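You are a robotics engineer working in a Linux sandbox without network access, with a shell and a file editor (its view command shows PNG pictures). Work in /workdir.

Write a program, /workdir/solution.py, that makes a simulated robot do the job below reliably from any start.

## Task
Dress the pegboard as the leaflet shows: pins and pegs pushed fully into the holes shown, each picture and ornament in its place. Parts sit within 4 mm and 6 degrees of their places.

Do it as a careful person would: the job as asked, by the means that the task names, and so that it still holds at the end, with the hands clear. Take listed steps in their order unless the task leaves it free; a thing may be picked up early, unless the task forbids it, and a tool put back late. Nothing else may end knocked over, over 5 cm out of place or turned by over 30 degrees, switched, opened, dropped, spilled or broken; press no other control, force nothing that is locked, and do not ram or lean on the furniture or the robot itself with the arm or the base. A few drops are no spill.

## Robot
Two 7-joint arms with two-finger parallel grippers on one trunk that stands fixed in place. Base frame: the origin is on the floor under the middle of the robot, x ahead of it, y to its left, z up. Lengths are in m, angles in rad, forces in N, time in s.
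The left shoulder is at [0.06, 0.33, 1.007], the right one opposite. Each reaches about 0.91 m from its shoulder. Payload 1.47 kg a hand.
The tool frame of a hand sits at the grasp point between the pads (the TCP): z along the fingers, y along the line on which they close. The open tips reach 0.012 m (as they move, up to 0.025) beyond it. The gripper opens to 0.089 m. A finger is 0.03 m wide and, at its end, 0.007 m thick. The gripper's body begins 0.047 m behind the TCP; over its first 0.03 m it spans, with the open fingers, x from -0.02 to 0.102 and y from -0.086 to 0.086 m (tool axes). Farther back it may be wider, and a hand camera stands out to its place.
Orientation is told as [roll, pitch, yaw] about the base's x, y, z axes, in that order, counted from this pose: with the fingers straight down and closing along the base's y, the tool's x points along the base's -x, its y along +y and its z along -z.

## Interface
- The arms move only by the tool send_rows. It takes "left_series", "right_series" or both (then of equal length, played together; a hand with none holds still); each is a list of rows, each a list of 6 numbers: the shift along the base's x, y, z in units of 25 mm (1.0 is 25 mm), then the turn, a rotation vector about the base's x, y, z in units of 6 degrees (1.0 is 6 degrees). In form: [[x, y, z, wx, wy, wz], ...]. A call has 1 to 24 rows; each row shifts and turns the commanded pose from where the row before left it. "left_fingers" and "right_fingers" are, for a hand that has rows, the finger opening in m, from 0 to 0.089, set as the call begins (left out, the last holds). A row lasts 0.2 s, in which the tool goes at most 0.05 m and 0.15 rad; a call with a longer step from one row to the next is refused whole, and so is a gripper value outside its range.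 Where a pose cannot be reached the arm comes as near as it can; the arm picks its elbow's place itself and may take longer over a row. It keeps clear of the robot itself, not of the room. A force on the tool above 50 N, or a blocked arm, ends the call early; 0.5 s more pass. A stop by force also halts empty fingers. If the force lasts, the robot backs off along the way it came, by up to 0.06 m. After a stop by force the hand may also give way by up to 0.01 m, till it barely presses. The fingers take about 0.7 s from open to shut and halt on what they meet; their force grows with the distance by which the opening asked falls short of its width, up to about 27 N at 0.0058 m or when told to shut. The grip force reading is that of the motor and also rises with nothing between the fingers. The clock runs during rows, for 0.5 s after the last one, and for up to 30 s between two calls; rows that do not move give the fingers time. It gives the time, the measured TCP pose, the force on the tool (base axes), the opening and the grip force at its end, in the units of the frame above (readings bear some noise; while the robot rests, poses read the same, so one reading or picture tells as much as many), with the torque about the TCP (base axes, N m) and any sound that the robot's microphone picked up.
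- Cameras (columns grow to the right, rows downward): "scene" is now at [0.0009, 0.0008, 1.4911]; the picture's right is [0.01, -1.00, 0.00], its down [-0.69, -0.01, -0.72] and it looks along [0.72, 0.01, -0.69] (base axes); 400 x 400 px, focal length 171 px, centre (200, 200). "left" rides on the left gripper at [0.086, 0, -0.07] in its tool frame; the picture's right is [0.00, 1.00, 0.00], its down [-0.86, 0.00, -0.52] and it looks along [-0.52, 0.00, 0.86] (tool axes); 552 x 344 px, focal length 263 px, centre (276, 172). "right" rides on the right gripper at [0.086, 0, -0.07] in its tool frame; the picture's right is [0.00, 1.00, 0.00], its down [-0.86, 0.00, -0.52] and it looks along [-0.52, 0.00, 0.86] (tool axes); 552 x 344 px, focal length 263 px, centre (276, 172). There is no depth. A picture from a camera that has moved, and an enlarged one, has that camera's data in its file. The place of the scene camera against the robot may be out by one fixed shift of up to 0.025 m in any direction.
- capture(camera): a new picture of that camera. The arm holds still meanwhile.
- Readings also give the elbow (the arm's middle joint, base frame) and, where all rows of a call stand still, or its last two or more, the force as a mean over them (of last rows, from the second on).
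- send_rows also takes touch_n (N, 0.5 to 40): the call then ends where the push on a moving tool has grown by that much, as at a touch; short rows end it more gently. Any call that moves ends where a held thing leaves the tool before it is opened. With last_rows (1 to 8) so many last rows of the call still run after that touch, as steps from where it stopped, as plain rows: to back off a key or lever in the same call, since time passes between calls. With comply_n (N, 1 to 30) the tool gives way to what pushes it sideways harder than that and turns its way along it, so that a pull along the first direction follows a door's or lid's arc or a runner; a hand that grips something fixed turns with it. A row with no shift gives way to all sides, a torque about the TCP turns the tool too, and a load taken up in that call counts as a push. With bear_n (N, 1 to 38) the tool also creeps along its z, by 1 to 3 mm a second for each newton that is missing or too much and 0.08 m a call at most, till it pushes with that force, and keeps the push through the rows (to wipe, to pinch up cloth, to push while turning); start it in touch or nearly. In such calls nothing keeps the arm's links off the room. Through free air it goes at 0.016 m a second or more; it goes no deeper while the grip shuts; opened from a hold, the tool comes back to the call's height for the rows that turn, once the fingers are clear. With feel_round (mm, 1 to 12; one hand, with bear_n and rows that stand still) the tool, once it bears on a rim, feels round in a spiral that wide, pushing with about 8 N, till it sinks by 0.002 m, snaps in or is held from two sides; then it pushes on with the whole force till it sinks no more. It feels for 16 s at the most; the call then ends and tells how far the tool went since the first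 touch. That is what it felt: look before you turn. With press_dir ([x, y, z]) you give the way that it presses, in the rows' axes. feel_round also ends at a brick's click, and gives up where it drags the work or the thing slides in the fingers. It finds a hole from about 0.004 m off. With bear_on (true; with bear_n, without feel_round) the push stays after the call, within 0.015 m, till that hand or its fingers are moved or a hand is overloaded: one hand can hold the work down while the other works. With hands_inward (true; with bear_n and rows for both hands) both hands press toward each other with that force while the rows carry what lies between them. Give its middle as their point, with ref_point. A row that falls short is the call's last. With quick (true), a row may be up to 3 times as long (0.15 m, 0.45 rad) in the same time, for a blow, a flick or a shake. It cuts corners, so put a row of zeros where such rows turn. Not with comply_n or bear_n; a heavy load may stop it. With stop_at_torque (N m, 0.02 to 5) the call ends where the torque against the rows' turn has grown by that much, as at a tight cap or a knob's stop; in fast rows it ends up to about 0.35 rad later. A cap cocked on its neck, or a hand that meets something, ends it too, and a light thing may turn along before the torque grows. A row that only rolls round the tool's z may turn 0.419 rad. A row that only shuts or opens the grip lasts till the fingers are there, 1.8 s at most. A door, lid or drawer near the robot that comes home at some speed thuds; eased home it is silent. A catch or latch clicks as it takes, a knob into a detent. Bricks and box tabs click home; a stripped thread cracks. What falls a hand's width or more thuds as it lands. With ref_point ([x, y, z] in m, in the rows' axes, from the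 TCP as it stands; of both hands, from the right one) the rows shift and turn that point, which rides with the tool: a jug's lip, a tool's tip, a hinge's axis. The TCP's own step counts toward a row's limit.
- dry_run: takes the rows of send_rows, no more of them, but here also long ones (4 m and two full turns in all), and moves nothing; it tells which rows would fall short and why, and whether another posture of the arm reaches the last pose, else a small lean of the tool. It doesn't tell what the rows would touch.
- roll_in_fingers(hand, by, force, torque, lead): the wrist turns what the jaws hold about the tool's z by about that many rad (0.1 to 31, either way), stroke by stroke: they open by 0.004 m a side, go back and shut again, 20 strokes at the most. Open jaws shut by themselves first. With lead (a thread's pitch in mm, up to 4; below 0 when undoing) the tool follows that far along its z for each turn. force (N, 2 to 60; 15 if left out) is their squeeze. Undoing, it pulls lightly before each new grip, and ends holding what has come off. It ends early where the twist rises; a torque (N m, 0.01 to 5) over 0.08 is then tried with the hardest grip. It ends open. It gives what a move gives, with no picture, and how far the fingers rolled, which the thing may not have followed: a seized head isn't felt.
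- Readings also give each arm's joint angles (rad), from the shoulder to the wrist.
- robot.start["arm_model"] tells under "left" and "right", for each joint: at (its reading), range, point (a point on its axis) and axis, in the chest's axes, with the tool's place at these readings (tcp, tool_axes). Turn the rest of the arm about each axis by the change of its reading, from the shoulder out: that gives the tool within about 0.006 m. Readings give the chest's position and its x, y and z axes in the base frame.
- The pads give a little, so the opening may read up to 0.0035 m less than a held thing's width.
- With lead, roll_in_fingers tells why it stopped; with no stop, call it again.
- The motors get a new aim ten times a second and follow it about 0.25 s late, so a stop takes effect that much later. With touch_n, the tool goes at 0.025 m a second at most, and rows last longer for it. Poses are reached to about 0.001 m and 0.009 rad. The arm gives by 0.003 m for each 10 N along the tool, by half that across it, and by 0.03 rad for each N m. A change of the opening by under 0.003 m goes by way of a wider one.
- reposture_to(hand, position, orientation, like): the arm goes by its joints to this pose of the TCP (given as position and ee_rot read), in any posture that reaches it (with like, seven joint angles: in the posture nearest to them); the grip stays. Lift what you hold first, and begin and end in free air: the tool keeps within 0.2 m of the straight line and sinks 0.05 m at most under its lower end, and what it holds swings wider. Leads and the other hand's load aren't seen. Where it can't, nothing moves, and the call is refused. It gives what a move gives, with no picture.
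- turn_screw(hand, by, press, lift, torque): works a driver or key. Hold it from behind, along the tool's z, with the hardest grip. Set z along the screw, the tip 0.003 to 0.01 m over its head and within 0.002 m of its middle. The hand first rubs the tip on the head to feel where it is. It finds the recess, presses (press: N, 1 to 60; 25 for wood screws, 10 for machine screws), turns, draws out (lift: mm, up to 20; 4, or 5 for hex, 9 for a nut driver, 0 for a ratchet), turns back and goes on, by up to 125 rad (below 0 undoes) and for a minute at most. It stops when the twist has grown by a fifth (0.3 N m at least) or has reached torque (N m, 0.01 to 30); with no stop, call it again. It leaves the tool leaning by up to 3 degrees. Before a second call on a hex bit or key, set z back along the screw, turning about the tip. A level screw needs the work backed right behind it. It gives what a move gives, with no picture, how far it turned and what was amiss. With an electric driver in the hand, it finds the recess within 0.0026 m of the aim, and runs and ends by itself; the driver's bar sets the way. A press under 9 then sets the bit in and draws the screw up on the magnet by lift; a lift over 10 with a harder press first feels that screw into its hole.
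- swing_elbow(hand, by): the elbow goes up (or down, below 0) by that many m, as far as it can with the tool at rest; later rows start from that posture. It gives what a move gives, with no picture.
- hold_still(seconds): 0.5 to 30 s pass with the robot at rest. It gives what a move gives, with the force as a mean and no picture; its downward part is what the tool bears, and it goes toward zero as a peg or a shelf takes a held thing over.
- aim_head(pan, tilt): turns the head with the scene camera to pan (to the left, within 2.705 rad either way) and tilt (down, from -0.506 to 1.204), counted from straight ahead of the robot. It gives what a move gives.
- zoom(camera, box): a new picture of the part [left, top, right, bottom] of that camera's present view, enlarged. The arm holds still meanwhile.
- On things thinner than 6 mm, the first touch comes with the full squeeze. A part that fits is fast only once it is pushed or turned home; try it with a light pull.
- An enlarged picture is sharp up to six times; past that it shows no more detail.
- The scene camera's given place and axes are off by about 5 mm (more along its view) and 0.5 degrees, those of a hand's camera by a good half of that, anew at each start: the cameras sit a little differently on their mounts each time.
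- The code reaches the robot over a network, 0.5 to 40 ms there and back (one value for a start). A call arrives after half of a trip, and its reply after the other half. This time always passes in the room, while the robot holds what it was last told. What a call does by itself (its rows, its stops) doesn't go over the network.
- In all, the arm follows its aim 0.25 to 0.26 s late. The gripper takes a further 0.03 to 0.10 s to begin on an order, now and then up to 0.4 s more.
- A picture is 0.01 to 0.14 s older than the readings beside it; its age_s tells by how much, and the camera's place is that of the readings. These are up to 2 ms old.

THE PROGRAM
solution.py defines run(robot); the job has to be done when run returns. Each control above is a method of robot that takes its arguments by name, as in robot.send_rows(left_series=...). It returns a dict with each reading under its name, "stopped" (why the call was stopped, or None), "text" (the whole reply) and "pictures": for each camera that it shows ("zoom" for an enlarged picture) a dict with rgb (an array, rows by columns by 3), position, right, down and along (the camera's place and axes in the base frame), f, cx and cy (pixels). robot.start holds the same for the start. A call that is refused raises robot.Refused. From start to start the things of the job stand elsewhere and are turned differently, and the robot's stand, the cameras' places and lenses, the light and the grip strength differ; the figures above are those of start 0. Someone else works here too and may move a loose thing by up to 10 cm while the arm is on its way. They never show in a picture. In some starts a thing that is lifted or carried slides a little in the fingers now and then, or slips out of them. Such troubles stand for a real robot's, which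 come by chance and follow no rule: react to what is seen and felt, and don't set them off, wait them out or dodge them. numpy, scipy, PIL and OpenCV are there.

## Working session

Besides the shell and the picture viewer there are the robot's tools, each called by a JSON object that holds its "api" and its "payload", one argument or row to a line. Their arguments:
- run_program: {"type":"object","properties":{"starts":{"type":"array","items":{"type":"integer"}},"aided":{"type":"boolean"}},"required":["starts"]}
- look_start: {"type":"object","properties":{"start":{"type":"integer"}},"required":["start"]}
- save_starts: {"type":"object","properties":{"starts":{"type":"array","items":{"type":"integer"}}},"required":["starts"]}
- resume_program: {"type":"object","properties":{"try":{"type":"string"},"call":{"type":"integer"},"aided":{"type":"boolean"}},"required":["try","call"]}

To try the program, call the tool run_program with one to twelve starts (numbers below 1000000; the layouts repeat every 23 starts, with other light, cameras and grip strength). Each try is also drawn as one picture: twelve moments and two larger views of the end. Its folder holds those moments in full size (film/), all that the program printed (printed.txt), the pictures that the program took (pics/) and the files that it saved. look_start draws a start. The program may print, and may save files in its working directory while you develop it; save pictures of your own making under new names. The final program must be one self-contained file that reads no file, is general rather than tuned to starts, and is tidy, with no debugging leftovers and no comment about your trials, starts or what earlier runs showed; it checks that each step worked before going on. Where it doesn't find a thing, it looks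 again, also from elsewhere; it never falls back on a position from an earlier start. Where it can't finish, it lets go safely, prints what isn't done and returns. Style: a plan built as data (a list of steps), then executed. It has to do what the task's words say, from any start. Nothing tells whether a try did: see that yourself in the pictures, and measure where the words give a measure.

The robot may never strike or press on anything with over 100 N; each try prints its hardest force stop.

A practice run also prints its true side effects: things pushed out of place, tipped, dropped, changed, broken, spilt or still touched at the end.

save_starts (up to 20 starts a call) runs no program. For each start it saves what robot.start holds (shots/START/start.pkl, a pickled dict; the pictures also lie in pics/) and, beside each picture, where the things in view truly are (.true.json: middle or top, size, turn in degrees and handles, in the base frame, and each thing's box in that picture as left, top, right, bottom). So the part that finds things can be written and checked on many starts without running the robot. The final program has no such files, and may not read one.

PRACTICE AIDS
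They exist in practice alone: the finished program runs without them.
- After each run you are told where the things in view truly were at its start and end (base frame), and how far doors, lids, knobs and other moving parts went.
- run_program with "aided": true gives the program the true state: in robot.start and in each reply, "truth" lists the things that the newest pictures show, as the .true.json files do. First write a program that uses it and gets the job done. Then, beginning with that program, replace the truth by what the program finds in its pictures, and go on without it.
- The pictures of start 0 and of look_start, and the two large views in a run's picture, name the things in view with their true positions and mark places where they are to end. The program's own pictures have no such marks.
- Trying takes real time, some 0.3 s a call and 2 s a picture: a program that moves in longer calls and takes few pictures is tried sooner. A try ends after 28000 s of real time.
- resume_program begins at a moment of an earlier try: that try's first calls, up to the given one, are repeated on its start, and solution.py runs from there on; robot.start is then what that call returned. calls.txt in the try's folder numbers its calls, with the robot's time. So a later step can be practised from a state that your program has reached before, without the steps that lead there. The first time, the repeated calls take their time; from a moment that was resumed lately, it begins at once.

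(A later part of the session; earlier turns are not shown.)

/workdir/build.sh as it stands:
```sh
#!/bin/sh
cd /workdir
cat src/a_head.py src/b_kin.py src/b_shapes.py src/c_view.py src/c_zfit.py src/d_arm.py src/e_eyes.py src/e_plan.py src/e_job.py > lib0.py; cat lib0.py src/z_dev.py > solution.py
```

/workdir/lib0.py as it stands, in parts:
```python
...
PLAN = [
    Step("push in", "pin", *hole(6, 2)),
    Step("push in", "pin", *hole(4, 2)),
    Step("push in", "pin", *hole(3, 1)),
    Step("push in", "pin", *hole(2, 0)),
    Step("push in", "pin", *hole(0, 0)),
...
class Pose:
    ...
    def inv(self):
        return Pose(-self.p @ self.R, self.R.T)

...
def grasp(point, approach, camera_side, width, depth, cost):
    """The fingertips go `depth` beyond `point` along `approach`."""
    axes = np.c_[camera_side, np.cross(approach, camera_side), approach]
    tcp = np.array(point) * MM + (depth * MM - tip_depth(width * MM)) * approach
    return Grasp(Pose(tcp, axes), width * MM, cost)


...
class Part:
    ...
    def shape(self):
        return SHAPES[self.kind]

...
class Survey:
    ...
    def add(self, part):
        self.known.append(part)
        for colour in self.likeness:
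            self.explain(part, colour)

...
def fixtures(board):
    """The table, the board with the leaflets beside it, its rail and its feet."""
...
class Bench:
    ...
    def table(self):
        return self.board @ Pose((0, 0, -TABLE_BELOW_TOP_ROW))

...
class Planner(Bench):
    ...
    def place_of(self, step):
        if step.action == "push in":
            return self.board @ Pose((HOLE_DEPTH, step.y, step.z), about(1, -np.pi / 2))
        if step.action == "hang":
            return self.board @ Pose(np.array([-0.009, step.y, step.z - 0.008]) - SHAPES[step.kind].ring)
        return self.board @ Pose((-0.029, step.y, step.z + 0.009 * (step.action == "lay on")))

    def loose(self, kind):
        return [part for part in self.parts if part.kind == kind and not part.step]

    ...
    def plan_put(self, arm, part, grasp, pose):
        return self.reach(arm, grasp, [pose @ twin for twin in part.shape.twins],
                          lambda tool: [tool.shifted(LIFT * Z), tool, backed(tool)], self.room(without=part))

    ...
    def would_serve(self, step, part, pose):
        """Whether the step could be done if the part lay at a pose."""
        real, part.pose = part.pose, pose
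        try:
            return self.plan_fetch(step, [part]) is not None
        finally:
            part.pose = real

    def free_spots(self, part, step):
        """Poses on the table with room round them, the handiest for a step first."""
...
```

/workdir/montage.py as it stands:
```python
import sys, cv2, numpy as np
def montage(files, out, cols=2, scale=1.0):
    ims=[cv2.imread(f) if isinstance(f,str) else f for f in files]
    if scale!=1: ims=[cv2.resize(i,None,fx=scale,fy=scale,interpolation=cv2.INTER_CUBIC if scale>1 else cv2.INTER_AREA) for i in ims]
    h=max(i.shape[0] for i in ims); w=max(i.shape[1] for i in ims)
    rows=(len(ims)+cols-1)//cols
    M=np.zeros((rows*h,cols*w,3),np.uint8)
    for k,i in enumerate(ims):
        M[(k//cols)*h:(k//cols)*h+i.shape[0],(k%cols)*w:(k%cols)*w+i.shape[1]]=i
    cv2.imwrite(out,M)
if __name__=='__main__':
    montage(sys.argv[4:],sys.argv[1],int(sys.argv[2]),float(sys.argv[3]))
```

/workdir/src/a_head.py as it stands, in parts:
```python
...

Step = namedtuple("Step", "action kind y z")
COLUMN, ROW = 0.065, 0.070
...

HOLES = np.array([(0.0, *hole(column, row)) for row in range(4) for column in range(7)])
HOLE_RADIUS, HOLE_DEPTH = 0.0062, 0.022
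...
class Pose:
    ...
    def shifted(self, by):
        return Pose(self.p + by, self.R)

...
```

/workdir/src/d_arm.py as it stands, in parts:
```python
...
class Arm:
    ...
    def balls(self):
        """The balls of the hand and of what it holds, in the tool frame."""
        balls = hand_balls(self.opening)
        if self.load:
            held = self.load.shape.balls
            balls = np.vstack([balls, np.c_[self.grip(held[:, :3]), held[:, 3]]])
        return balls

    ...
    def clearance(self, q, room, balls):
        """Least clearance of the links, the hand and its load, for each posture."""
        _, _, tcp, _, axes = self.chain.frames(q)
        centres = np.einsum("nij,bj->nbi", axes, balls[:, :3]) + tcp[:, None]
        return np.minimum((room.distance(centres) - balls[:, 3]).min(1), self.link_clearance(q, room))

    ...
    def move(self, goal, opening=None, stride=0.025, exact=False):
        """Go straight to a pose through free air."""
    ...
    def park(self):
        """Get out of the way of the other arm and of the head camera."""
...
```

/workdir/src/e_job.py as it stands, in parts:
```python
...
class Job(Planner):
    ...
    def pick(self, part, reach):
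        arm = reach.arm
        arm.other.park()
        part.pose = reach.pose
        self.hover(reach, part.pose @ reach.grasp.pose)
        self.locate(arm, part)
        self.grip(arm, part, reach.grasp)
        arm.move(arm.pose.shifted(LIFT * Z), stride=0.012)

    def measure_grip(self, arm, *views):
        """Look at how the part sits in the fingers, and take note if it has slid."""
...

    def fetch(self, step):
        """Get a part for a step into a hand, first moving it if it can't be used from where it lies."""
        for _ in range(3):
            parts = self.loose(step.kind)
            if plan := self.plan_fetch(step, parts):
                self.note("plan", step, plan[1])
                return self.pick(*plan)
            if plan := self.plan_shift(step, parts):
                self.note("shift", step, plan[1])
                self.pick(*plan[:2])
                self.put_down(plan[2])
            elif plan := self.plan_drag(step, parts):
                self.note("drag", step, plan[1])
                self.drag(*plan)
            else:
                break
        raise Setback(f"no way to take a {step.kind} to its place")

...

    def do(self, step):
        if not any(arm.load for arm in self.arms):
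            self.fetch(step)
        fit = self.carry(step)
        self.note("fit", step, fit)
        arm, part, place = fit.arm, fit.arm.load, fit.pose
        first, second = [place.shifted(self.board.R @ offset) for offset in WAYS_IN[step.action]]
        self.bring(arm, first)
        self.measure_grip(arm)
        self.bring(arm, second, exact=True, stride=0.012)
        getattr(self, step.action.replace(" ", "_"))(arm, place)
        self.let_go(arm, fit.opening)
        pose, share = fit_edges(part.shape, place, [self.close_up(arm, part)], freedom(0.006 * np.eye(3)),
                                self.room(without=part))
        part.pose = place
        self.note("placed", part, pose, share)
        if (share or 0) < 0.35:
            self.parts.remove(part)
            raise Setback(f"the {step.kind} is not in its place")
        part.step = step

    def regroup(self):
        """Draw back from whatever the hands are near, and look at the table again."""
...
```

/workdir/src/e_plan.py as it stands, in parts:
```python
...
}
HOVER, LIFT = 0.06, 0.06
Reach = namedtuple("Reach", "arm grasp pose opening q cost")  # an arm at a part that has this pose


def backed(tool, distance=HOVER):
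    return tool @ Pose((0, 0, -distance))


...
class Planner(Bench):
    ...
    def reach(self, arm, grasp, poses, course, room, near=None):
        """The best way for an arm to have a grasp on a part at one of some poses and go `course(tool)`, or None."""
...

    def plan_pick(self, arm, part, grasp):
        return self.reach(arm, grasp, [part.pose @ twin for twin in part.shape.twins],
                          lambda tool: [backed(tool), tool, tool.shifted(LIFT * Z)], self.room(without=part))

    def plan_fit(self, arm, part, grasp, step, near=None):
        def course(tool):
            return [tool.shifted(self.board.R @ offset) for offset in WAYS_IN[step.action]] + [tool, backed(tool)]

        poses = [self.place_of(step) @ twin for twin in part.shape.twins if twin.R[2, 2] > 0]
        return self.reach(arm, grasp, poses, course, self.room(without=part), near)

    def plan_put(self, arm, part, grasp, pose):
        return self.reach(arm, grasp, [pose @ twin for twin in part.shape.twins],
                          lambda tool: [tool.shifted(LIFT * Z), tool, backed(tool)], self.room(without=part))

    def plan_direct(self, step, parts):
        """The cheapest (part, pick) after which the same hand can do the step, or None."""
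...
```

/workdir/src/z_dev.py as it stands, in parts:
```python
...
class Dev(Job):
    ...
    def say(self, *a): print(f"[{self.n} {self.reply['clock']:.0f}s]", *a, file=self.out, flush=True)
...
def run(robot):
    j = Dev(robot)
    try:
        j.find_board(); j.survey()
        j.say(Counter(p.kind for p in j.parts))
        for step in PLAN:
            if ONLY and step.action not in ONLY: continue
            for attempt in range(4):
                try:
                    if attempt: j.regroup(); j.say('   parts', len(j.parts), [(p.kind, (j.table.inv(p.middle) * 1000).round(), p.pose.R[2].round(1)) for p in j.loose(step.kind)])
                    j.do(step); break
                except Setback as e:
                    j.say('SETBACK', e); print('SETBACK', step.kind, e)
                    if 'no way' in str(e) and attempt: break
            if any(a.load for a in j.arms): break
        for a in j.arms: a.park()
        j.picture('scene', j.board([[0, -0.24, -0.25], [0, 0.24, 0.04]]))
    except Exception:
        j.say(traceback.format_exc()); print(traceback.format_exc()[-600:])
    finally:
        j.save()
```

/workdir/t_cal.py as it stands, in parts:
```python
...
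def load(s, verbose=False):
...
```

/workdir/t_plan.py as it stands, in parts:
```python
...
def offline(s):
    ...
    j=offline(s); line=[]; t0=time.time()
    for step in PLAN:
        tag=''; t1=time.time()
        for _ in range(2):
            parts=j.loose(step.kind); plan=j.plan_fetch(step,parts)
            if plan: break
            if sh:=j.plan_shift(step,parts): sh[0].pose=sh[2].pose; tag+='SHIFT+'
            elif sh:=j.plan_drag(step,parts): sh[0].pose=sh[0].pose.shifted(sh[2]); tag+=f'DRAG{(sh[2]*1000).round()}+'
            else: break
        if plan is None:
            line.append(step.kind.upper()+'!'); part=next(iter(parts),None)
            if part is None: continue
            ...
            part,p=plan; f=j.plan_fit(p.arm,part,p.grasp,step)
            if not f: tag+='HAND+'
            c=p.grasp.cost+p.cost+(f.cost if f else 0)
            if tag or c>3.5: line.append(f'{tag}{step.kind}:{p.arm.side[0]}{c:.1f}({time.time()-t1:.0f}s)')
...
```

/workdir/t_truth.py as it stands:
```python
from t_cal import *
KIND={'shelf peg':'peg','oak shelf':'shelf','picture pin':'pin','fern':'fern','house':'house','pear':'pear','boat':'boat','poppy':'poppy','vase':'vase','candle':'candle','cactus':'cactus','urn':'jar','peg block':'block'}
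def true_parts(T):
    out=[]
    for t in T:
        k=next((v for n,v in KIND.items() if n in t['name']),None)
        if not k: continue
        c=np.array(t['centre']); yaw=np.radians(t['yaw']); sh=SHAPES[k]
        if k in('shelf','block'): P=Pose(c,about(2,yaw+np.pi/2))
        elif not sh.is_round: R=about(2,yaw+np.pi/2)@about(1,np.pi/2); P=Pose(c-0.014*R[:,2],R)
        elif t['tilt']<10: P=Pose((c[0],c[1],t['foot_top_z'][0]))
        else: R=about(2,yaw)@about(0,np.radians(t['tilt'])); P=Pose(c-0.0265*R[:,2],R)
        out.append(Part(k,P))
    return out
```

```bash
cd /workdir; cat > t_p2.py <<'E'
from t_plan import *
for s in (1,2,4,6,7,8):
    j=offline(s)
    for step in PLAN[:5]:
        p=j.loose('pin')[0]; p.step=step; p.pose=j.place_of(step)
    step=PLAN[5]; part=j.loose('poppy')[0]
    picks=[p for _,p in j.picks([part])[:8]]
    print(s,[(p.arm.side,round(p.grasp.cost,1)) for p in picks])
    sp=j.free_spots(part,step); print(len(sp))
    print(*[f"{(pose.p[:2]*100).round()}{any(j.plan_put(p.arm,part,p.grasp,pose) for p in picks):d}{j.would_serve(step,part,pose):d}" for pose in sp[:24]])
E
OMP_NUM_THREADS=1 python t_p2.py; python - <<'E'
import sys; sys.path.insert(0,'/workdir')
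import os; os.chdir('/workdir')
from t_plan import *
ims=[]
for s in range(12):
    j=offline(s); im=np.full((170,560,3),255,np.uint8)
    def px(p): return np.c_[280-p[:,1]*400, (0.88-p[:,0])*400].astype(np.int32)
    for pose,half,r in fixtures(j.board)[2:]:
        cv2.fillConvexPoly(im,cv2.convexHull(px(pose(np.array(list(itertools.product((1,-1),repeat=3)))*half))),(180,180,180))
    for p in j.parts:
        for b in p.shape.bodies: cv2.polylines(im,[cv2.convexHull(px(p.pose(b)))],True,(0,0,255) if p.kind=='poppy' else (0,140,200) if p.kind=='pin' else (0,0,0),1)
    cv2.line(im,(0,150),(560,150),(200,0,0)); cv2.putText(im,str(s),(3,20),0,0.6,(0,0,0)); cv2.line(im,(280,0),(280,170),(200,200,200))
    ims.append(im)
from montage import montage
montage(ims,'v/a.png',2)
E
```

```text
1 [('left', 0), ('left', 0.2), ('left', 0.3), ('left', 0.4), ('left', 0.4), ('left', 0.6), ('left', 0.6), ('left', 0.8)]
16
[ 64. -19.]01 [ 64. -16.]01 [ 64. -13.]01 [56. 17.]10 [ 68. -34.]01 [ 68. -37.]00 [ 68. -55.]00 [60. 17.]10 [68. 20.]00 [56. 20.]10 [60. 20.]10 [64. 20.]10 [ 64. -55.]01 [ 60. -55.]01 [ 56. -55.]01 [ 68. -52.]00
2 [('left', 0), ('left', 0.2), ('left', 0.3), ('left', 0.4), ('left', 0.4), ('left', 0.6), ('left', 0.6), ('left', 0.8)]
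15
[68.  2.]10 [ 69. -34.]01 [ 69. -37.]01 [ 69. -40.]01 [68.  5.]10 [ 69. -55.]00 [ 69. -43.]01 [ 65. -55.]01 [ 69. -46.]01 [ 61. -55.]01 [ 57. -55.]01 [ 69. -52.]00 [ 69. -49.]01 [56. 17.]10 [60. 17.]10
4 [('left', 0), ('left', 0.2), ('left', 0.3), ('left', 0.4), ('left', 0.4), ('left', 0.6), ('left', 0.6), ('left', 0.8)]
8
[60. 17.]10 [ 69. -55.]00 [56. 17.]10 [ 65. -55.]01 [ 61. -55.]01 [ 57. -55.]01 [68. 20.]10 [68. 35.]10
6 [('left', 0), ('left', 0.2), ('left', 0.3), ('left', 0.4), ('left', 0.4), ('left', 0.6), ('left', 0.6), ('left', 0.8)]
9
[56. 22.]10 [60. 22.]10 [56. 25.]10 [60. 25.]10 [ 68. -50.]01 [60. 40.]10 [56. 40.]10 [56. 43.]10 [64. 40.]10
7 [('left', 0.8), ('left', 1.4), ('left', 1), ('left', 0.3), ('left', 1.3), ('left', 1.6), ('left', 1.8), ('left', 1.2)]
13
[57. 17.]10 [ 69. -34.]00 [69.  2.]10 [69. 20.]10 [61. 17.]10 [ 69. -55.]01 [ 69. -49.]00 [ 69. -52.]01 [69. 23.]10 [69. 26.]10 [ 65. -55.]01 [ 61. -55.]01 [ 57. -55.]00
8 [('left', 0), ('left', 0.2), ('left', 0.4), ('left', 0.3), ('left', 0.4), ('left', 0.6), ('left', 0.9), ('left', 0.6)]
10
[ 65. -55.]01 [ 57. -55.]01 [ 61. -55.]01 [56. 17.]10 [ 69. -55.]00 [60. 17.]10 [ 64. -52.]01 [ 56. -52.]00 [ 60. -52.]00 [68. 41.]10
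```

View /workdir/v/a.png

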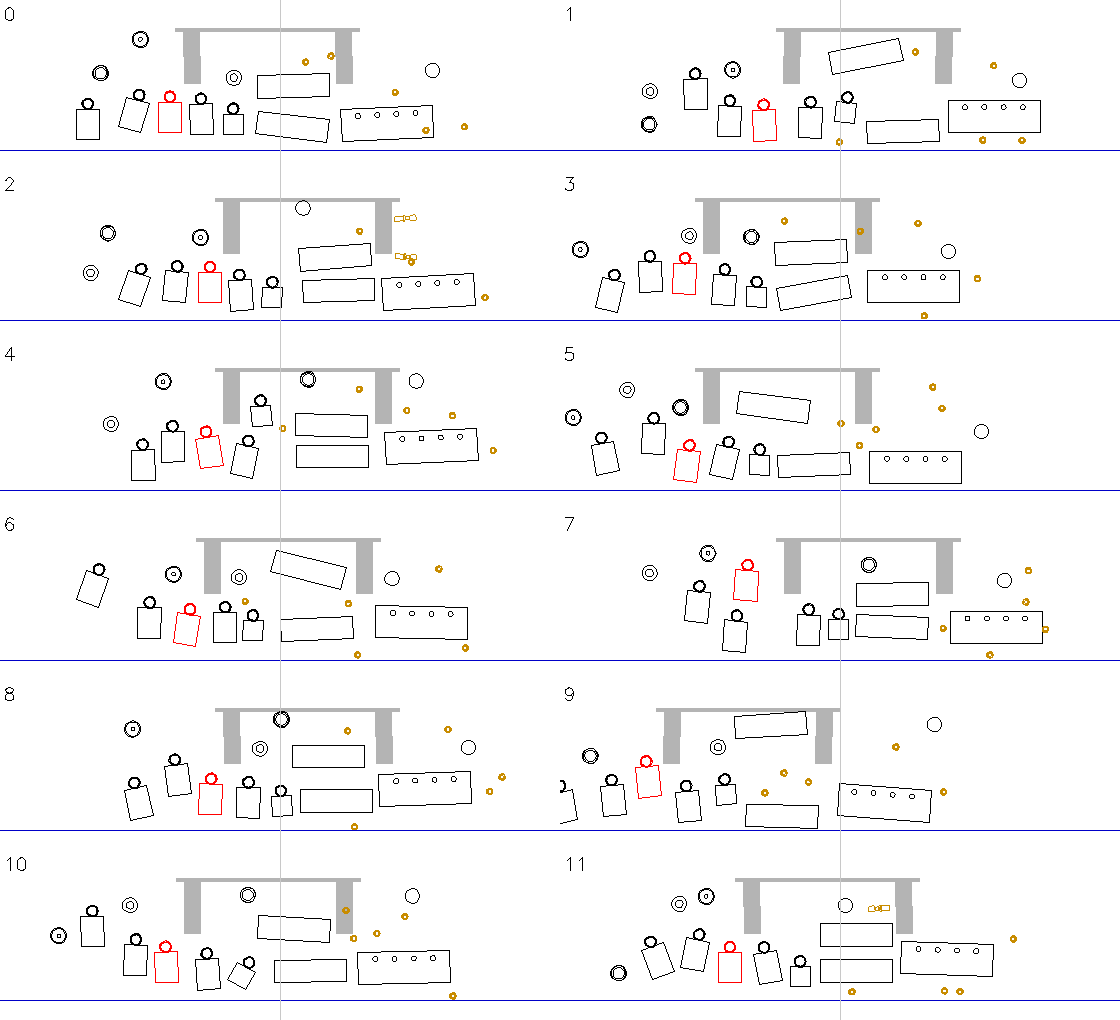

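```bash
cd /workdir; python - <<'E'
import re
p='src/a_head.py'; s=open(p).read()
a=s.index('Step = namedtuple'); b=s.index('HOLES = np.array')
s=s[:a]+'''Step = namedtuple("Step", "stage action kind y z")  # the order within one of the leaflet's stages is free
COLUMN, ROW, SHELF_THICKNESS = 0.065, 0.070, 0.018


def hole(column, row):
    return (3 - column) * COLUMN, -row * ROW


PLAN = [
    Step(1, "push in", "pin", *hole(6, 2)),
    Step(1, "push in", "pin", *hole(4, 2)),
    Step(1, "push in", "pin", *hole(3, 1)),
    Step(1, "push in", "pin", *hole(2, 0)),
    Step(1, "push in", "pin", *hole(0, 0)),
    Step(2, "hang", "pear", *hole(3, 1)),
    Step(2, "hang", "house", *hole(2, 0)),
    Step(2, "hang", "fern", *hole(0, 0)),
    Step(2, "hang", "boat", *hole(4, 2)),
    Step(2, "hang", "poppy", *hole(6, 2)),
    Step(3, "push in", "peg", *hole(6, 1)),
    Step(3, "push in", "peg", *hole(4, 1)),
    Step(3, "push in", "peg", *hole(2, 3)),
    Step(3, "push in", "peg", *hole(0, 3)),
    Step(4, "lay on", "shelf", *hole(1, 3)),
    Step(4, "lay on", "shelf", *hole(5, 1)),
    Step(5, "stand", "vase", 0.175, -3 * ROW + SHELF_THICKNESS),
    Step(5, "stand", "candle", 0.085, -3 * ROW + SHELF_THICKNESS),
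    Step(5, "stand", "cactus", -0.085, -ROW + SHELF_THICKNESS),
    Step(5, "stand", "jar", -0.175, -ROW + SHELF_THICKNESS),
]

'''+s[b:]
open(p,'w').write(s)
p='src/e_plan.py'; s=open(p).read()
s=s.replace('''HOVER, LIFT = 0.06, 0.06
''','''HOVER, LIFT = 0.06, 0.06
# Offsets by which a part is taken off the table: straight up, or first out from under something.
WAYS_UP = [[(0, 0, LIFT)], [(0, 0, 0.006), (-0.04, 0, 0.006), (-0.075, 0, 0.012), (-0.075, 0, LIFT)]]
''')
s=s.replace('''Reach = namedtuple("Reach", "arm grasp pose opening q cost")  # an arm at a part that has this pose''','''Reach = namedtuple("Reach", "arm grasp pose opening q cost way", defaults=[()])  # an arm at a part with this pose''')
a=s.index('    def plan_pick'); b=s.index('    def plan_fit')
s=s[:a]+'''    def plan_pick(self, arm, part, grasp):
        room = self.room(without=part)
        at_rest = room.clearance([part.pose], part.shape.balls)[0]
        free = at_rest > -part.shape.balls[:, 3]
        for way in WAYS_UP:
            way = np.array(way) @ self.board.R.T
            passed = np.vstack([np.linspace(a, b, 5) for a, b in zip([0 * Z, *way], way)])
            gaps = room.clearance([part.pose.shifted(offset) for offset in passed], part.shape.balls).min(0)
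            if (gaps > np.minimum(at_rest - 0.003, 0))[free].all():
                pick = self.reach(arm, grasp, [part.pose @ twin for twin in part.shape.twins],
                                  lambda tool: [backed(tool), tool, *map(tool.shifted, way)], room)
                if pick:
                    return pick._replace(way=way, cost=pick.cost + 0.5 * (len(way) > 1))
        return None

'''+s[b:]
open(p,'w').write(s)
p='src/e_job.py'; s=open(p).read()
s=s.replace('''        arm.move(arm.pose.shifted(LIFT * Z), stride=0.012)

    def measure_grip''','''        for pose in map(arm.pose.shifted, reach.way):
            arm.move(pose, stride=0.012)

    def measure_grip''')
open(p,'w').write(s)
s=open('t_plan.py').read()
s=s.replace("    for step in PLAN:\n        tag=''","    todo=list(PLAN); deferred=set()\n    while todo:\n        step=todo.pop(0); tag=''")
s=s.replace("            if plan: break\n","""            if plan: break
            if step not in deferred and any(t.stage==step.stage and t not in deferred for t in todo): plan='defer'; break
""")
s=s.replace("        if plan is None:\n","""        if plan=='defer':
            deferred.add(step); todo.insert(sum(t.stage==step.stage for t in todo),step); continue
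        if plan is None:
""")
s=s.replace("if not f: tag+='HAND+'","if not f: tag+='HAND+'\n            if len(p.way)>1: tag+='OUT+'")
open('t_plan.py','w').write(s)
E
./build.sh; export OMP_NUM_THREADS=1; (timeout 560 python t_plan.py 1 2 4 > v/p1.txt 2>&1 &) ; timeout 560 python t_plan.py 6 7 8 10 > v/p2.txt 2>&1; sleep 5; cat v/p1.txt v/p2.txt
```

```text
1 21s SHIFT+poppy:r3.1(6s) HAND+shelf:r0.4(2s) DRAG[-36.  36.   0.]+HAND+shelf:r1.9(5s)
2 34s SHIFT+HAND+pin:l2.3(12s) PIN! SHIFT+poppy:r5.5(6s) HAND+shelf:r0.4(2s) HAND+shelf:r0.4(2s) OUT+candle:r2.5(1s)
4 25s SHIFT+poppy:r4.2(7s) HAND+shelf:l0.4(2s) HAND+shelf:r0.4(2s) OUT+cactus:r2.1(2s) SHIFT+jar:r1.0(6s)
6 21s SHIFT+poppy:r2.1(5s) HAND+shelf:l0.4(2s) DRAG[-36.   0.   0.]+HAND+shelf:r0.5(4s) CACTUS!
7 22s SHIFT+poppy:r2.8(5s) HAND+shelf:r0.4(2s) HAND+shelf:r0.4(2s) SHIFT+jar:r0.9(6s)
8 23s SHIFT+poppy:r5.4(6s) HAND+shelf:l0.4(2s) HAND+shelf:r0.4(2s) OUT+cactus:r2.7(1s) SHIFT+jar:r1.0(6s)
10 17s HAND+shelf:r0.4(2s) HAND+shelf:r0.4(2s) OUT+cactus:l1.9(1s)
```

```bash
cd /workdir; python - <<'E'
p='src/e_job.py'; s=open(p).read()
s=s.replace('''    def fetch(self, step):
        """Get a part for a step into a hand, first moving it if it can't be used from where it lies."""
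''','''    def fetch(self, step, may_wait):
        """Get a part for a step into a hand, first moving it if it can't be used from where it lies."""
''')
s=s.replace('''                return self.pick(*plan)
            if plan := self.plan_shift''','''                self.pick(*plan)
                return True
            if may_wait:
                return False
            if plan := self.plan_shift''')
s=s.replace('''    def do(self, step):
        if not any(arm.load for arm in self.arms):
            self.fetch(step)
''','''    def do(self, step, may_wait):
        if not any(arm.load for arm in self.arms) and not self.fetch(step, may_wait):
            return
''')
open(p,'w').write(s)
p='src/z_dev.py'; s=open(p).read()
s=s.replace('''    def do(self, step):
        self.step = step
        return super().do(step)''','''    def do(self, step, *a):
        self.step = step
        return super().do(step, *a)''')
a=s.index('        for step in PLAN:'); b=s.index('        for a in j.arms: a.park()')
s=s[:a]+'''        for _, stage in itertools.groupby(PLAN, key=lambda step: step.stage):
            stage = list(stage)
            for attempt in range(3):
                for step in stage:
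                    if any(p.step is step for p in j.parts) or any(a.load and a.load.kind != step.kind for a in j.arms): continue
                    try:
                        j.do(step, attempt == 0)
                    except Setback as e:
                        j.say('SETBACK', e); print('SETBACK', step.kind, e)
                        j.regroup(); j.say('   parts', len(j.parts), [(p.kind, (j.table.inv(p.middle) * 1000).round(), p.pose.R[2].round(1)) for p in j.loose(step.kind)])
            if any(a.load for a in j.arms): break
'''+s[b:]
open(p,'w').write(s)
E
./build.sh
```

```text
(no output)
```

{"api": "run_program", "payload": {
  "starts": [3,5,10],
  "aided": true
}}

```text
start 3: the program ran to its end; ended at 165 s after 100 calls; force stops 0; side effects: pb pin1 is still touched; picture: runs/016_start3/film.png
truly, at the start (base frame, m): black shelf peg middle [0.612, -0.113, 0.794], turned -90.0 degrees; black shelf peg middle [0.612, -0.161, 0.794], turned -90.0 degrees; black shelf peg middle [0.612, -0.209, 0.794], turned -90.0 degrees; black shelf peg middle [0.612, -0.257, 0.794], turned -90.0 degrees; little oak shelf middle [0.573, 0.064, 0.749], turned -80.0 degrees; little oak shelf middle [0.674, 0.073, 0.749], turned -87.0 degrees; brass picture pin middle [0.752, 0.139, 0.766], turned -97.0 degrees; black-framed fern miniature middle [0.627, 0.474, 0.748], turned -89.0 degrees; brass picture pin middle [0.609, -0.344, 0.766], turned -25.0 degrees; gold-framed house miniature middle [0.594, 0.29, 0.748], turned -93.0 degrees; brass picture pin middle [0.516, -0.211, 0.766], turned 78.0 degrees; white-framed pear miniature middle [0.576, 0.208, 0.748], turned -92.0 degrees; brass picture pin middle [0.726, -0.051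, 0.772], turned -1.0 degrees; red-framed boat miniature middle [0.581, 0.572, 0.748], turned -103.0 degrees; brass picture pin middle [0.747, -0.195, 0.766], turned -132.0 degrees; green-framed poppy miniature middle [0.622, 0.389, 0.748], turned -92.0 degrees
truly, at the end (base frame, m): little oak shelf middle [0.573, 0.064, 0.749], turned -80.0 degrees; little oak shelf middle [0.674, 0.073, 0.749], turned -87.0 degrees; brass picture pin middle [0.752, 0.139, 0.766], turned -97.0 degrees; black-framed fern miniature middle [0.627, 0.474, 0.748], turned -89.0 degrees; brass picture pin middle [0.259, -0.53, 1.077], turned -48.0 degrees; gold-framed house miniature middle [0.594, 0.29, 0.748], turned -93.0 degrees; brass picture pin middle [0.8, 0.066, 0.904], turned 77.0 degrees; white-framed pear miniature middle [0.576, 0.208, 0.748], turned -92.0 degrees; brass picture pin middle [0.726, -0.051, 0.772], turned -1.0 degrees; red-framed boat miniature middle [0.581, 0.572, 0.748], turned -103.0 degrees; green-framed poppy miniature middle [0.622, 0.389, 0.748], turned -92.0 degrees; little blue vase middle [0.716, 0.376, 0.77], turned 76.0 degrees; little cream candle middle [0.677, -0.271, 0.764], turned -160.0 degrees; little potted cactus middle [0.712, 0.222, 0.77], turned 153.0 degrees; little yellow urn middle [0.682, 0.65, 0.766], turned -85.0 degrees
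SETBACK pin no clear way for the right arm
SETBACK pin no clear way for the right arm
SETBACK pin the pin cannot be fitted as it is held
SETBACK pin the pin cannot be fitted as it is held
SETBACK pin no clear way for the right arm
SETBACK pin no clear way for the right arm
SETBACK pin the pin cannot be fitted as it is held
SETBACK pin the pin cannot be fitted as it is held
SETBACK pin no clear way for the right arm
SETBACK pin no clear way for the right arm
SETBACK pin the pin cannot be fitted as it is held
SETBACK pin the pin cannot be fitted as it is held

start 5: the program ran to its end; ended at 473 s after 289 calls; force stops 0; side effects: pb fern is still touched; picture: runs/016_start5/film.png
truly, at the start (base frame, m): black shelf peg middle [0.583, -0.118, 0.794], turned -90.0 degrees; black shelf peg middle [0.583, -0.166, 0.794], turned -90.0 degrees; black shelf peg middle [0.583, -0.214, 0.794], turned -90.0 degrees; black shelf peg middle [0.583, -0.262, 0.794], turned -90.0 degrees; little oak shelf middle [0.568, 0.066, 0.749], turned 93.0 degrees; little oak shelf middle [0.712, 0.165, 0.749], turned 82.0 degrees; brass picture pin middle [0.616, -0.049, 0.766], turned 65.0 degrees; black-framed fern miniature middle [0.647, 0.466, 0.748], turned -91.0 degrees; brass picture pin middle [0.762, -0.232, 0.766], turned 16.0 degrees; gold-framed house miniature middle [0.589, 0.286, 0.748], turned -102.0 degrees; brass picture pin middle [0.656, -0.09, 0.766], turned 76.0 degrees; white-framed pear miniature middle [0.582, 0.201, 0.748], turned -91.0 degrees; brass picture pin middle [0.709, -0.255, 0.766], turned 177.0 degrees; red-framed boat miniature middle [0.599, 0.589, 0.748], turned -80.0 degrees; brass picture pin middle [0.671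, -0.003, 0.766], turned -177.0 degrees; green-framed poppy miniature middle [0.58, 0.38, 0.748], turned -97.0 degrees
truly, at the end (base frame, m): little oak shelf middle [0.568, 0.066, 0.749], turned 93.0 degrees; little oak shelf middle [0.712, 0.165, 0.749], turned 82.0 degrees; brass picture pin middle [0.8, -0.065, 0.904], turned -91.0 degrees; black-framed fern miniature middle [0.275, 0.53, 1.088], turned -90.0 degrees; brass picture pin middle [0.792, 0.325, 1.044], turned -88.0 degrees; gold-framed house miniature middle [0.796, 0.195, 1.0], turned -90.0 degrees; brass picture pin middle [0.8, 0.131, 0.974], turned -78.0 degrees; white-framed pear miniature middle [0.796, 0.131, 0.943], turned -90.0 degrees; brass picture pin middle [0.8, 0.195, 1.044], turned -91.0 degrees; red-framed boat miniature middle [0.599, 0.589, 0.748], turned -80.0 degrees; brass picture pin middle [0.8, 0.065, 0.905], turned 92.0 degrees; green-framed poppy miniature middle [0.58, 0.38, 0.748], turned -97.0 degrees; little blue vase middle [0.756, 0.531, 0.77], turned -82.0 degrees; little cream candle middle [0.651, -0.354, 0.764], turned 176.0 degrees; little potted cactus middle [0.711, 0.398, 0.77], turned -90.0 degrees; little yellow urn middle [0.686, 0.666, 0.766], turned 91.0 degrees
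SETBACK pin the pin slipped out of the fingers
SETBACK fern no clear way for the left arm
SETBACK fern no clear way for the left arm
SETBACK fern no clear way for the left arm

start 10: the program ran to its end; ended at 484 s after 308 calls; force stops 0; side effects: pb poppy is still touched; picture: runs/016_start10/film.png
truly, at the start (base frame, m): black shelf peg middle [0.607, -0.238, 0.794], turned -89.0 degrees; black shelf peg middle [0.608, -0.286, 0.794], turned -89.0 degrees; black shelf peg middle [0.609, -0.334, 0.794], turned -89.0 degrees; black shelf peg middle [0.61, -0.382, 0.794], turned -89.0 degrees; little oak shelf middle [0.577, -0.077, 0.749], turned -89.0 degrees; little oak shelf middle [0.683, -0.035, 0.749], turned -93.0 degrees; brass picture pin middle [0.729, -0.165, 0.772], turned 121.0 degrees; black-framed fern miniature middle [0.619, 0.361, 0.748], turned -92.0 degrees; brass picture pin middle [0.671, -0.242, 0.766], turned 7.0 degrees; gold-framed house miniature middle [0.584, 0.18, 0.748], turned -86.0 degrees; brass picture pin middle [0.713, -0.312, 0.766], turned -20.0 degrees; white-framed pear miniature middle [0.577, 0.089, 0.748], turned -119.0 degrees; brass picture pin middle [0.659, -0.184, 0.766], turned -51.0 degrees; red-framed boat miniature middle [0.69, 0.468, 0.748], turned -89.0 degrees; brass picture pin middle [0.515, -0.432, 0.766], turned 127.0 degrees; green-framed poppy miniature middle [0.601, 0.285, 0.748], turned -89.0 degrees
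truly, at the end (base frame, m): black shelf peg middle [0.608, -0.286, 0.794], turned -89.0 degrees; black shelf peg middle [0.609, -0.334, 0.794], turned -89.0 degrees; black shelf peg middle [0.61, -0.382, 0.794], turned -89.0 degrees; little oak shelf middle [0.577, -0.077, 0.749], turned -89.0 degrees; little oak shelf middle [0.683, -0.035, 0.749], turned -93.0 degrees; brass picture pin middle [0.8, 0.225, 1.044], turned 103.0 degrees; black-framed fern miniature middle [0.619, 0.358, 0.748], turned -92.0 degrees; brass picture pin middle [0.8, 0.096, 1.044], turned 88.0 degrees; gold-framed house miniature middle [0.796, 0.096, 1.0], turned -90.0 degrees; brass picture pin middle [0.8, 0.03, 0.975], turned 89.0 degrees; white-framed pear miniature middle [0.797, 0.031, 0.943], turned -90.0 degrees; brass picture pin middle [0.8, -0.035, 0.904], turned 92.0 degrees; red-framed boat miniature middle [0.792, -0.036, 0.86], turned -89.0 degrees; brass picture pin middle [0.8, -0.165, 0.904], turned -92.0 degrees; green-framed poppy miniature middle [0.256, 0.53, 1.086], turned -90.0 degrees; little blue vase middle [0.741, 0.375, 0.77], turned 124.0 degrees
SETBACK fern the hand met something on its way to the fern
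SETBACK boat no clear way for the left arm
SETBACK poppy no clear way for the left arm
SETBACK poppy no clear way for the left arm
```

```bash
cd /workdir; cut -c1-200 runs/016_start3/notes.txt | head -24; echo; cut -c1-200 runs/016_start5/notes.txt | sed -n '1,200p' | grep -v "width\|  fit" | tail -42; echo; cut -c1-200 runs/016_start10/notes.txt | grep -v "width\|  fit" | tail -48
```

```text
[58 76s] Counter({'pin': 5, 'peg': 4, 'shelf': 2, 'block': 1, 'boat': 1, 'house': 1, 'poppy': 1, 'fern': 1, 'pear': 1, 'vase': 1, 'candle': 1, 'cactus': 1, 'jar': 1})
[58 76s] PLAN pin -0.195 -0.14 | right cost 0.0+0.3 open 30 z[ 0.  0. -1.] x[0.7 0.7 0. ]
[62 97s]   pick [-0.1 -0.   0. ] share 0.74 true-believed [-0.   0.3 -0.6] yaw 78.0 tilt 0
[70 108s]   width 13.6 14.0
[71 110s] SETBACK no clear way for the right arm
[71 110s]    parts 21 [('pin', array([-53.,   9.,  26.]), array([0., 0., 1.])), ('pin', array([-289., -342.,   87.]), array([ 0., -0.,  1.])), ('pin', array([ -58., -325.,   26.]), array([0., 0., 1.])
[74 117s]   fit pin -0.065 -0.14 | right cost 0.0+0.4 open 30 z[ 1.  0. -0.] x[-0.   0.7 -0.7]
[76 118s]   grip [-0.7  0.   0.9] [-0.  -0.3  0. ] 0.82 true-believed [-0.3 -0.  -0.4] yaw 90.0 tilt 90
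[80 125s]   pushed off [-0.1  0.5 -0.3] F [-1.3 -0.8  0.1] w 13.6
[83 129s]   placed [ 1.4  0.3 -1. ] share 0.78 true-believed [-2.   0.6 -0.1] yaw 77.0 tilt 92
[83 129s] PLAN pin 0.0 -0.07 | right cost 0.0+0.4 open 30 z[ 0.  0. -1.] x[0.9 0.4 0. ]
[88 136s]   pick [ 0.1 -0.1  0. ] share 0.76 true-believed [-0.1  0.  -0.6] yaw -25.0 tilt 0
[96 146s]   width 13.5 14.0
[97 148s] SETBACK no clear way for the right arm
[97 148s]    parts 21 [('pin', array([-53.,   9.,  26.]), array([0., 0., 1.])), ('pin', array([ -58., -325.,   26.]), array([0., 0., 1.])), ('pin', array([-196., -474.,   87.]), array([0., 0., 1.])), 
[97 148s] SETBACK the pin cannot be fitted as it is held
[97 148s]    parts 21 [('pin', array([-53.,   9.,  26.]), array([0., 0., 1.])), ('pin', array([ -58., -325.,   26.]), array([0., 0., 1.])), ('pin', array([-196., -474.,   87.]), array([0., 0., 1.])), 
[97 148s] SETBACK the pin cannot be fitted as it is held
[97 148s]    parts 21 [('pin', array([-53.,   9.,  26.]), array([0., 0., 1.])), ('pin', array([ -58., -325.,   26.]), array([0., 0., 1.])), ('pin', array([-196., -474.,   87.]), array([0., 0., 1.])), 
[97 148s] SETBACK no clear way for the right arm
[97 148s]    parts 21 [('pin', array([-53.,   9.,  26.]), array([0., 0., 1.])), ('pin', array([ -58., -325.,   26.]), array([0., 0., 1.])), ('pin', array([-196., -474.,   87.]), array([0., 0., 1.])), 
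[97 148s] SETBACK no clear way for the right arm
[97 148s]    parts 21 [('pin', array([-53.,   9.,  26.]), array([0., 0., 1.])), ('pin', array([ -58., -325.,   26.]), array([0., 0., 1.])), ('pin', array([-196., -474.,   87.]), array([0., 0., 1.])), 
[97 148s] SETBACK the pin cannot be fitted as it is held

[102 168s]   pushed off [ 0.1 -0.2 -0.3] F [-8.4  1.6  1.3] w 13.3
[106 173s]   placed [ 1.3 -0.2 -0.3] share 0.78 true-believed [-1.7  0.3  0.2] yaw 92.0 tilt 92
[106 173s] PLAN pin 0.0 -0.07 | right cost 0.0+0.3 open 30 z[ 0.  0. -1.] x[0.9 0.4 0. ]
[111 184s]   pick [0.  0.4 0. ] share 0.72 true-believed [ 0.1 -0.3 -0.6] yaw 76.0 tilt 0
[124 202s]   grip [-2.1 -0.   0.6] [ 0.  -0.6 -0. ] 0.85 true-believed [ 0.2 -0.8  1. ] yaw -88.0 tilt 90
[128 208s]   pushed off [ 0.5  0.3 -0.4] F [-8.5 -3.2  0.5] w 13.8
[132 214s]   placed [ 0.7  0.7 -1. ] share 0.78 true-believed [-1.2  0.3 -0. ] yaw -78.0 tilt 92
[132 214s] PLAN pin 0.065 0.0 | right cost 0.1+0.3 open 30 z[ 0.3 -0.  -1. ] x[ 1.  -0.   0.3]
[137 221s]   pick [0.2 0.2 0. ] share 0.6 true-believed [ 0.2  0.1 -0.6] yaw 177.0 tilt 0
[150 239s]   grip [-0.4 -0.   0.4] [-0.  -0.3 -0. ] 0.75 true-believed [ 0.4  0.1 -0.1] yaw -90.0 tilt 90
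[154 245s]   pushed off [-0.1  0.8 -0.1] F [-8.5 -3.9  0.4] w 13.8
[158 251s]   placed [-0.2  0.6 -1.3] share 0.73 true-believed [-0.4 -0.5  1.2] yaw -91.0 tilt 92
[158 251s] SHIFT pin 0.195 0.0 | right cost 0.1+0.5 open 30 z[ 0.2 -0.1 -1. ] x[-0.9  0.4 -0.3]
[163 270s]   pick [0.4 0.1 0. ] share 0.78 true-believed [-0.1  0.  -0.6] yaw 16.0 tilt 0
[172 284s]   stop reposture_to stopped (right hand): the held thing left the tool; the commanded pose is now the measured one [0.2604, 0.5301, 1.1072] [0.6543, 0.0422, 0.8663]
[172 286s] SETBACK the pin slipped out of the fingers
[194 314s]    parts 21 [('pin', array([-148.,  -94.,    7.]), array([-1.,  0.,  0.]))]
[194 314s] PLAN pin 0.195 0.0 | left cost 2.0+1.5 open 30 z[-0.1 -0.1 -1. ] x[ 0.5  0.8 -0.2]
[198 332s]   pick [0.1 0.1 0. ] share 0.76 true-believed [-0.2 -0.2  0.9] yaw -27.0 tilt 92
[213 355s]   grip [-0.3  0.   0.5] [0. 0. 0.] 0.85 true-believed [-0.3  0.2  0.4] yaw -91.0 tilt 90
[215 359s]   pushed off [-8.8  0.5 -0.2] F [-3.4 -0.8  0.1] w 13.6
[218 362s]   placed [-6.9  1.1 -0.8] share 0.64 true-believed [-1.7 -1.  -0.3] yaw -88.0 tilt 94
[218 362s] PLAN pear 0.0 -0.07 | left cost 0.0+1.2 open 60 z[ 0. -0. -1.] x[ 1. -0.  0.]
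[223 371s]   pick [0.3 0.3 0. ] share 0.82 true-believed [ 0.   0.2 -0.1] yaw -91.0 tilt 90
[236 390s]   grip [-1.1  0.   0.6] [ 0.   1.3 -0. ] 0.7 true-believed [ 0.4 -0.3  0. ] yaw -90.0 tilt 0
[240 398s]   threaded off [1.2 0.4 6.7] F [-0.3  0.3 -0.1] w 50.0
[241 400s]   lowered off [ 0.1  0.3 -0.1] F [1.  0.6 0.6] w 50.0
[244 403s]   placed [ 2.6  1.3 -1.3] share 0.63 true-believed [-2.6 -0.3  1.5] yaw -90.0 tilt 1
[244 403s] PLAN house 0.065 0.0 | left cost 0.4+0.5 open 74 z[-0.1  0.  -1. ] x[ 1.  -0.2 -0.1]
[249 411s]   pick [0.3 0.2 0. ] share 0.66 true-believed [ 0.1  0.1 -0.1] yaw -102.0 tilt 90
[262 429s]   grip [-1.5  0.   1.3] [-0.  -0.1  0. ] 0.71 true-believed [-0.2  0.  -0.2] yaw -90.0 tilt 0
[266 436s]   threaded off [1.7 1.  7.2] F [-2.1  0.2 -0.9] w 58.1
[267 438s]   lowered off [1.7 0.2 3.2] F [-0.8 -0.3  0.2] w 58.1
[270 442s]   placed [ 2.  -0.1 -1.7] share 0.65 true-believed [-2.1  0.2  1.9] yaw -90.0 tilt 1
[270 442s] PLAN fern 0.195 0.0 | left cost 1.2+0.8 open 74 z[-0.3  0.  -1. ] x[ 1.  -0.  -0.3]
[275 451s]   pick [-0.4 -0.2  0. ] share 0.65 true-believed [ 0.   0.1 -0.1] yaw -91.0 tilt 90
[284 464s] SETBACK no clear way for the left arm
[284 464s]    parts 21 [('fern', array([-158.,  336.,   68.]), array([-1., -0.,  0.]))]
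[284 464s] SETBACK no clear way for the left arm
[284 464s]    parts 21 [('fern', array([-158.,  336.,   68.]), array([-1., -0.,  0.]))]
[284 464s] SETBACK no clear way for the left arm
[284 464s]    parts 21 [('fern', array([-158.,  336.,   68.]), array([-1., -0.,  0.]))]

[99 158s]   grip [-0.2 -0.   0. ] [-0.  -0.4  0. ] 0.94 true-believed [ 0.1 -0.2  0. ] yaw 90.0 tilt 90
[101 161s]   pushed off [0.4 0.5 0.1] F [-7.3 -1.7  1.3] w 13.5
[105 167s]   placed [-0.1 -0.5 -1.7] share 0.79 true-believed [-0.1  0.4  0.6] yaw 92.0 tilt 92
[105 167s] PLAN pin 0.0 -0.07 | right cost 0.0+0.3 open 30 z[ 0.  0. -1.] x[0.4 0.9 0. ]
[110 174s]   pick [ 0.4 -0.3  0. ] share 0.8 true-believed [-0.1  0.4 -0.6] yaw -20.0 tilt 0
[123 192s]   grip [-0.2 -0.   0.1] [ 0.  -0.5 -0. ] 0.92 true-believed [0.4 0.2 0.1] yaw 90.0 tilt 90
[127 198s]   pushed off [0.  0.2 0. ] F [-7.8 -3.1  0.2] w 13.9
[131 203s]   placed [ 0.2  0.2 -1.2] share 0.79 true-believed [-0.4 -0.3  1.1] yaw 90.0 tilt 92
[131 203s] PLAN pin 0.065 0.0 | right cost 0.0+0.3 open 30 z[ 0.  0. -1.] x[0.7 0.7 0. ]
[136 211s]   pick [ 0.1 -0.   0. ] share 0.82 true-believed [ 0.   0.2 -0.6] yaw 7.0 tilt 0
[149 229s]   grip [-0.5 -0.   0.2] [ 0.  -0.4  0. ] 0.83 true-believed [-0.3  0.1  0.2] yaw 90.0 tilt 90
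[153 235s]   pushed off [ 0.3  0.6 -0.7] F [-9.8 -3.5  2. ] w 13.7
[157 240s]   placed [ 0.2  0.8 -1.6] share 0.79 true-believed [-0.5  0.   0.5] yaw 88.0 tilt 92
[157 240s] PLAN pin 0.195 0.0 | left cost 0.6+0.5 open 30 z[ 0.7 -0.3 -0.7] x[ 0.7 -0.3  0.7]
[162 251s]   pick [-0.1  0.1  0. ] share 0.72 true-believed [ 0.1  0.1 -0.6] yaw 121.0 tilt 0
[173 271s]   grip [-0.2 -0.   0.6] [-0.   0.9  0. ] 0.94 true-believed [0.6 0.2 0.2] yaw 91.0 tilt 90
[177 277s]   pushed off [-0.1  0.  -0.7] F [-0.9 -0.6 -0.1] w 13.5
[180 281s]   placed [ 0.7  0.5 -2. ] share 0.74 true-believed [-1.  -0.6  0.9] yaw 103.0 tilt 92
[180 281s] PLAN pear 0.0 -0.07 | right cost 0.0+0.7 open 66 z[ 0. -0. -1.] x[ 0.9 -0.5  0. ]
[185 289s]   pick [ 0.  -0.3  0. ] share 0.76 true-believed [-0.  -0.2 -0.1] yaw -119.0 tilt 90
[198 308s]   grip [-0.5 -0.   0.5] [0.  1.3 0. ] 0.73 true-believed [-0.1  0.1  0.9] yaw -90.0 tilt 0
[202 316s]   threaded off [1.4 0.1 8.2] F [ 0.1  0.7 -0.8] w 50.0
[203 318s]   lowered off [ 1.4 -0.  -0.3] F [ 0.4 -0.8 -1. ] w 50.0
[206 321s]   placed [ 3.1  1.  -1.4] share 0.65 true-believed [-1.8 -0.1  1.6] yaw -90.0 tilt 1
[206 321s] PLAN house 0.065 0.0 | left cost 0.0+0.5 open 74 z[ 0.  0. -1.] x[1.  0.1 0. ]
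[212 332s]   pick [0.8 0.  0. ] share 0.62 true-believed [-0.3 -0.3 -0.1] yaw -86.0 tilt 90
[225 351s]   grip [-1.7  0.   1.2] [ 0.  -0.2 -0. ] 0.69 true-believed [-0.3 -0.  -0.6] yaw -90.0 tilt 1
[229 358s]   threaded off [2.3 0.7 7.2] F [-0.3  0.7  0.4] w 57.9
[230 360s]   lowered off [ 2.2 -0.7 -0.2] F [-0.2 -0.1 -1. ] w 57.9
[233 364s]   placed [ 1.2  1.2 -0.1] share 0.43 true-believed [-0.9 -0.3  0.3] yaw -90.0 tilt 3
[233 364s] PLAN fern 0.195 0.0 | left cost 0.0+0.9 open 68 z[ 0. -0. -1.] x[ 1. -0.  0.]
[238 371s]   pick [ 0.4 -0.2  0. ] share 0.68 true-believed [-0.1  0.  -0.1] yaw -92.0 tilt 90
[242 377s] SETBACK the hand met something on its way to the fern
[265 406s]    parts 21 [('fern', array([-186.,  331.,    8.]), array([-1.,  0.,  0.]))]
[265 406s] PLAN boat -0.065 -0.14 | left cost 0.6+0.9 open 74 z[ 0.1  0.  -1. ] x[1.  0.  0.1]
[269 420s]   pick [-0.1 -0.3  0. ] share 0.78 true-believed [-0.2 -0.4 -0.1] yaw -89.0 tilt 90
[278 434s] SETBACK no clear way for the left arm
[279 437s]    parts 21 [('boat', array([-124.,  438.,  128.]), array([-1.,  0.,  0.]))]
[283 444s]   grip [-2.1  0.   1.6] [-0.  -1.8  0. ] 0.78 true-believed [ 0.4  0.6 -0.7] yaw -90.0 tilt 0
[287 451s]   threaded off [ 1.7 -0.9  7.8] F [-0.5  0.4 -0.4] w 58.1
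[288 452s]   lowered off [ 1.2 -0.5  0.3] F [ 0.   0.1 -0.3] w 58.1
[291 456s]   placed [-1.9 -1.1 -1.1] share 0.69 true-believed [-1.8 -0.   1.3] yaw -89.0 tilt 1
[291 456s] PLAN poppy -0.195 -0.14 | left cost 0.4+0.8 open 68 z[-0.1 -0.  -1. ] x[ 1.   0.  -0.1]
[296 464s]   pick [ 0.4 -0.1  0. ] share 0.68 true-believed [ 0.2  0.4 -0.1] yaw -89.0 tilt 90
[306 479s] SETBACK no clear way for the left arm
[306 479s]    parts 21 [('poppy', array([-204.,  254.,   68.]), array([-1.,  0.,  0.]))]
[306 479s] SETBACK no clear way for the left arm
[306 479s]    parts 21 [('poppy', array([-204.,  254.,   68.]), array([-1.,  0.,  0.]))]
```

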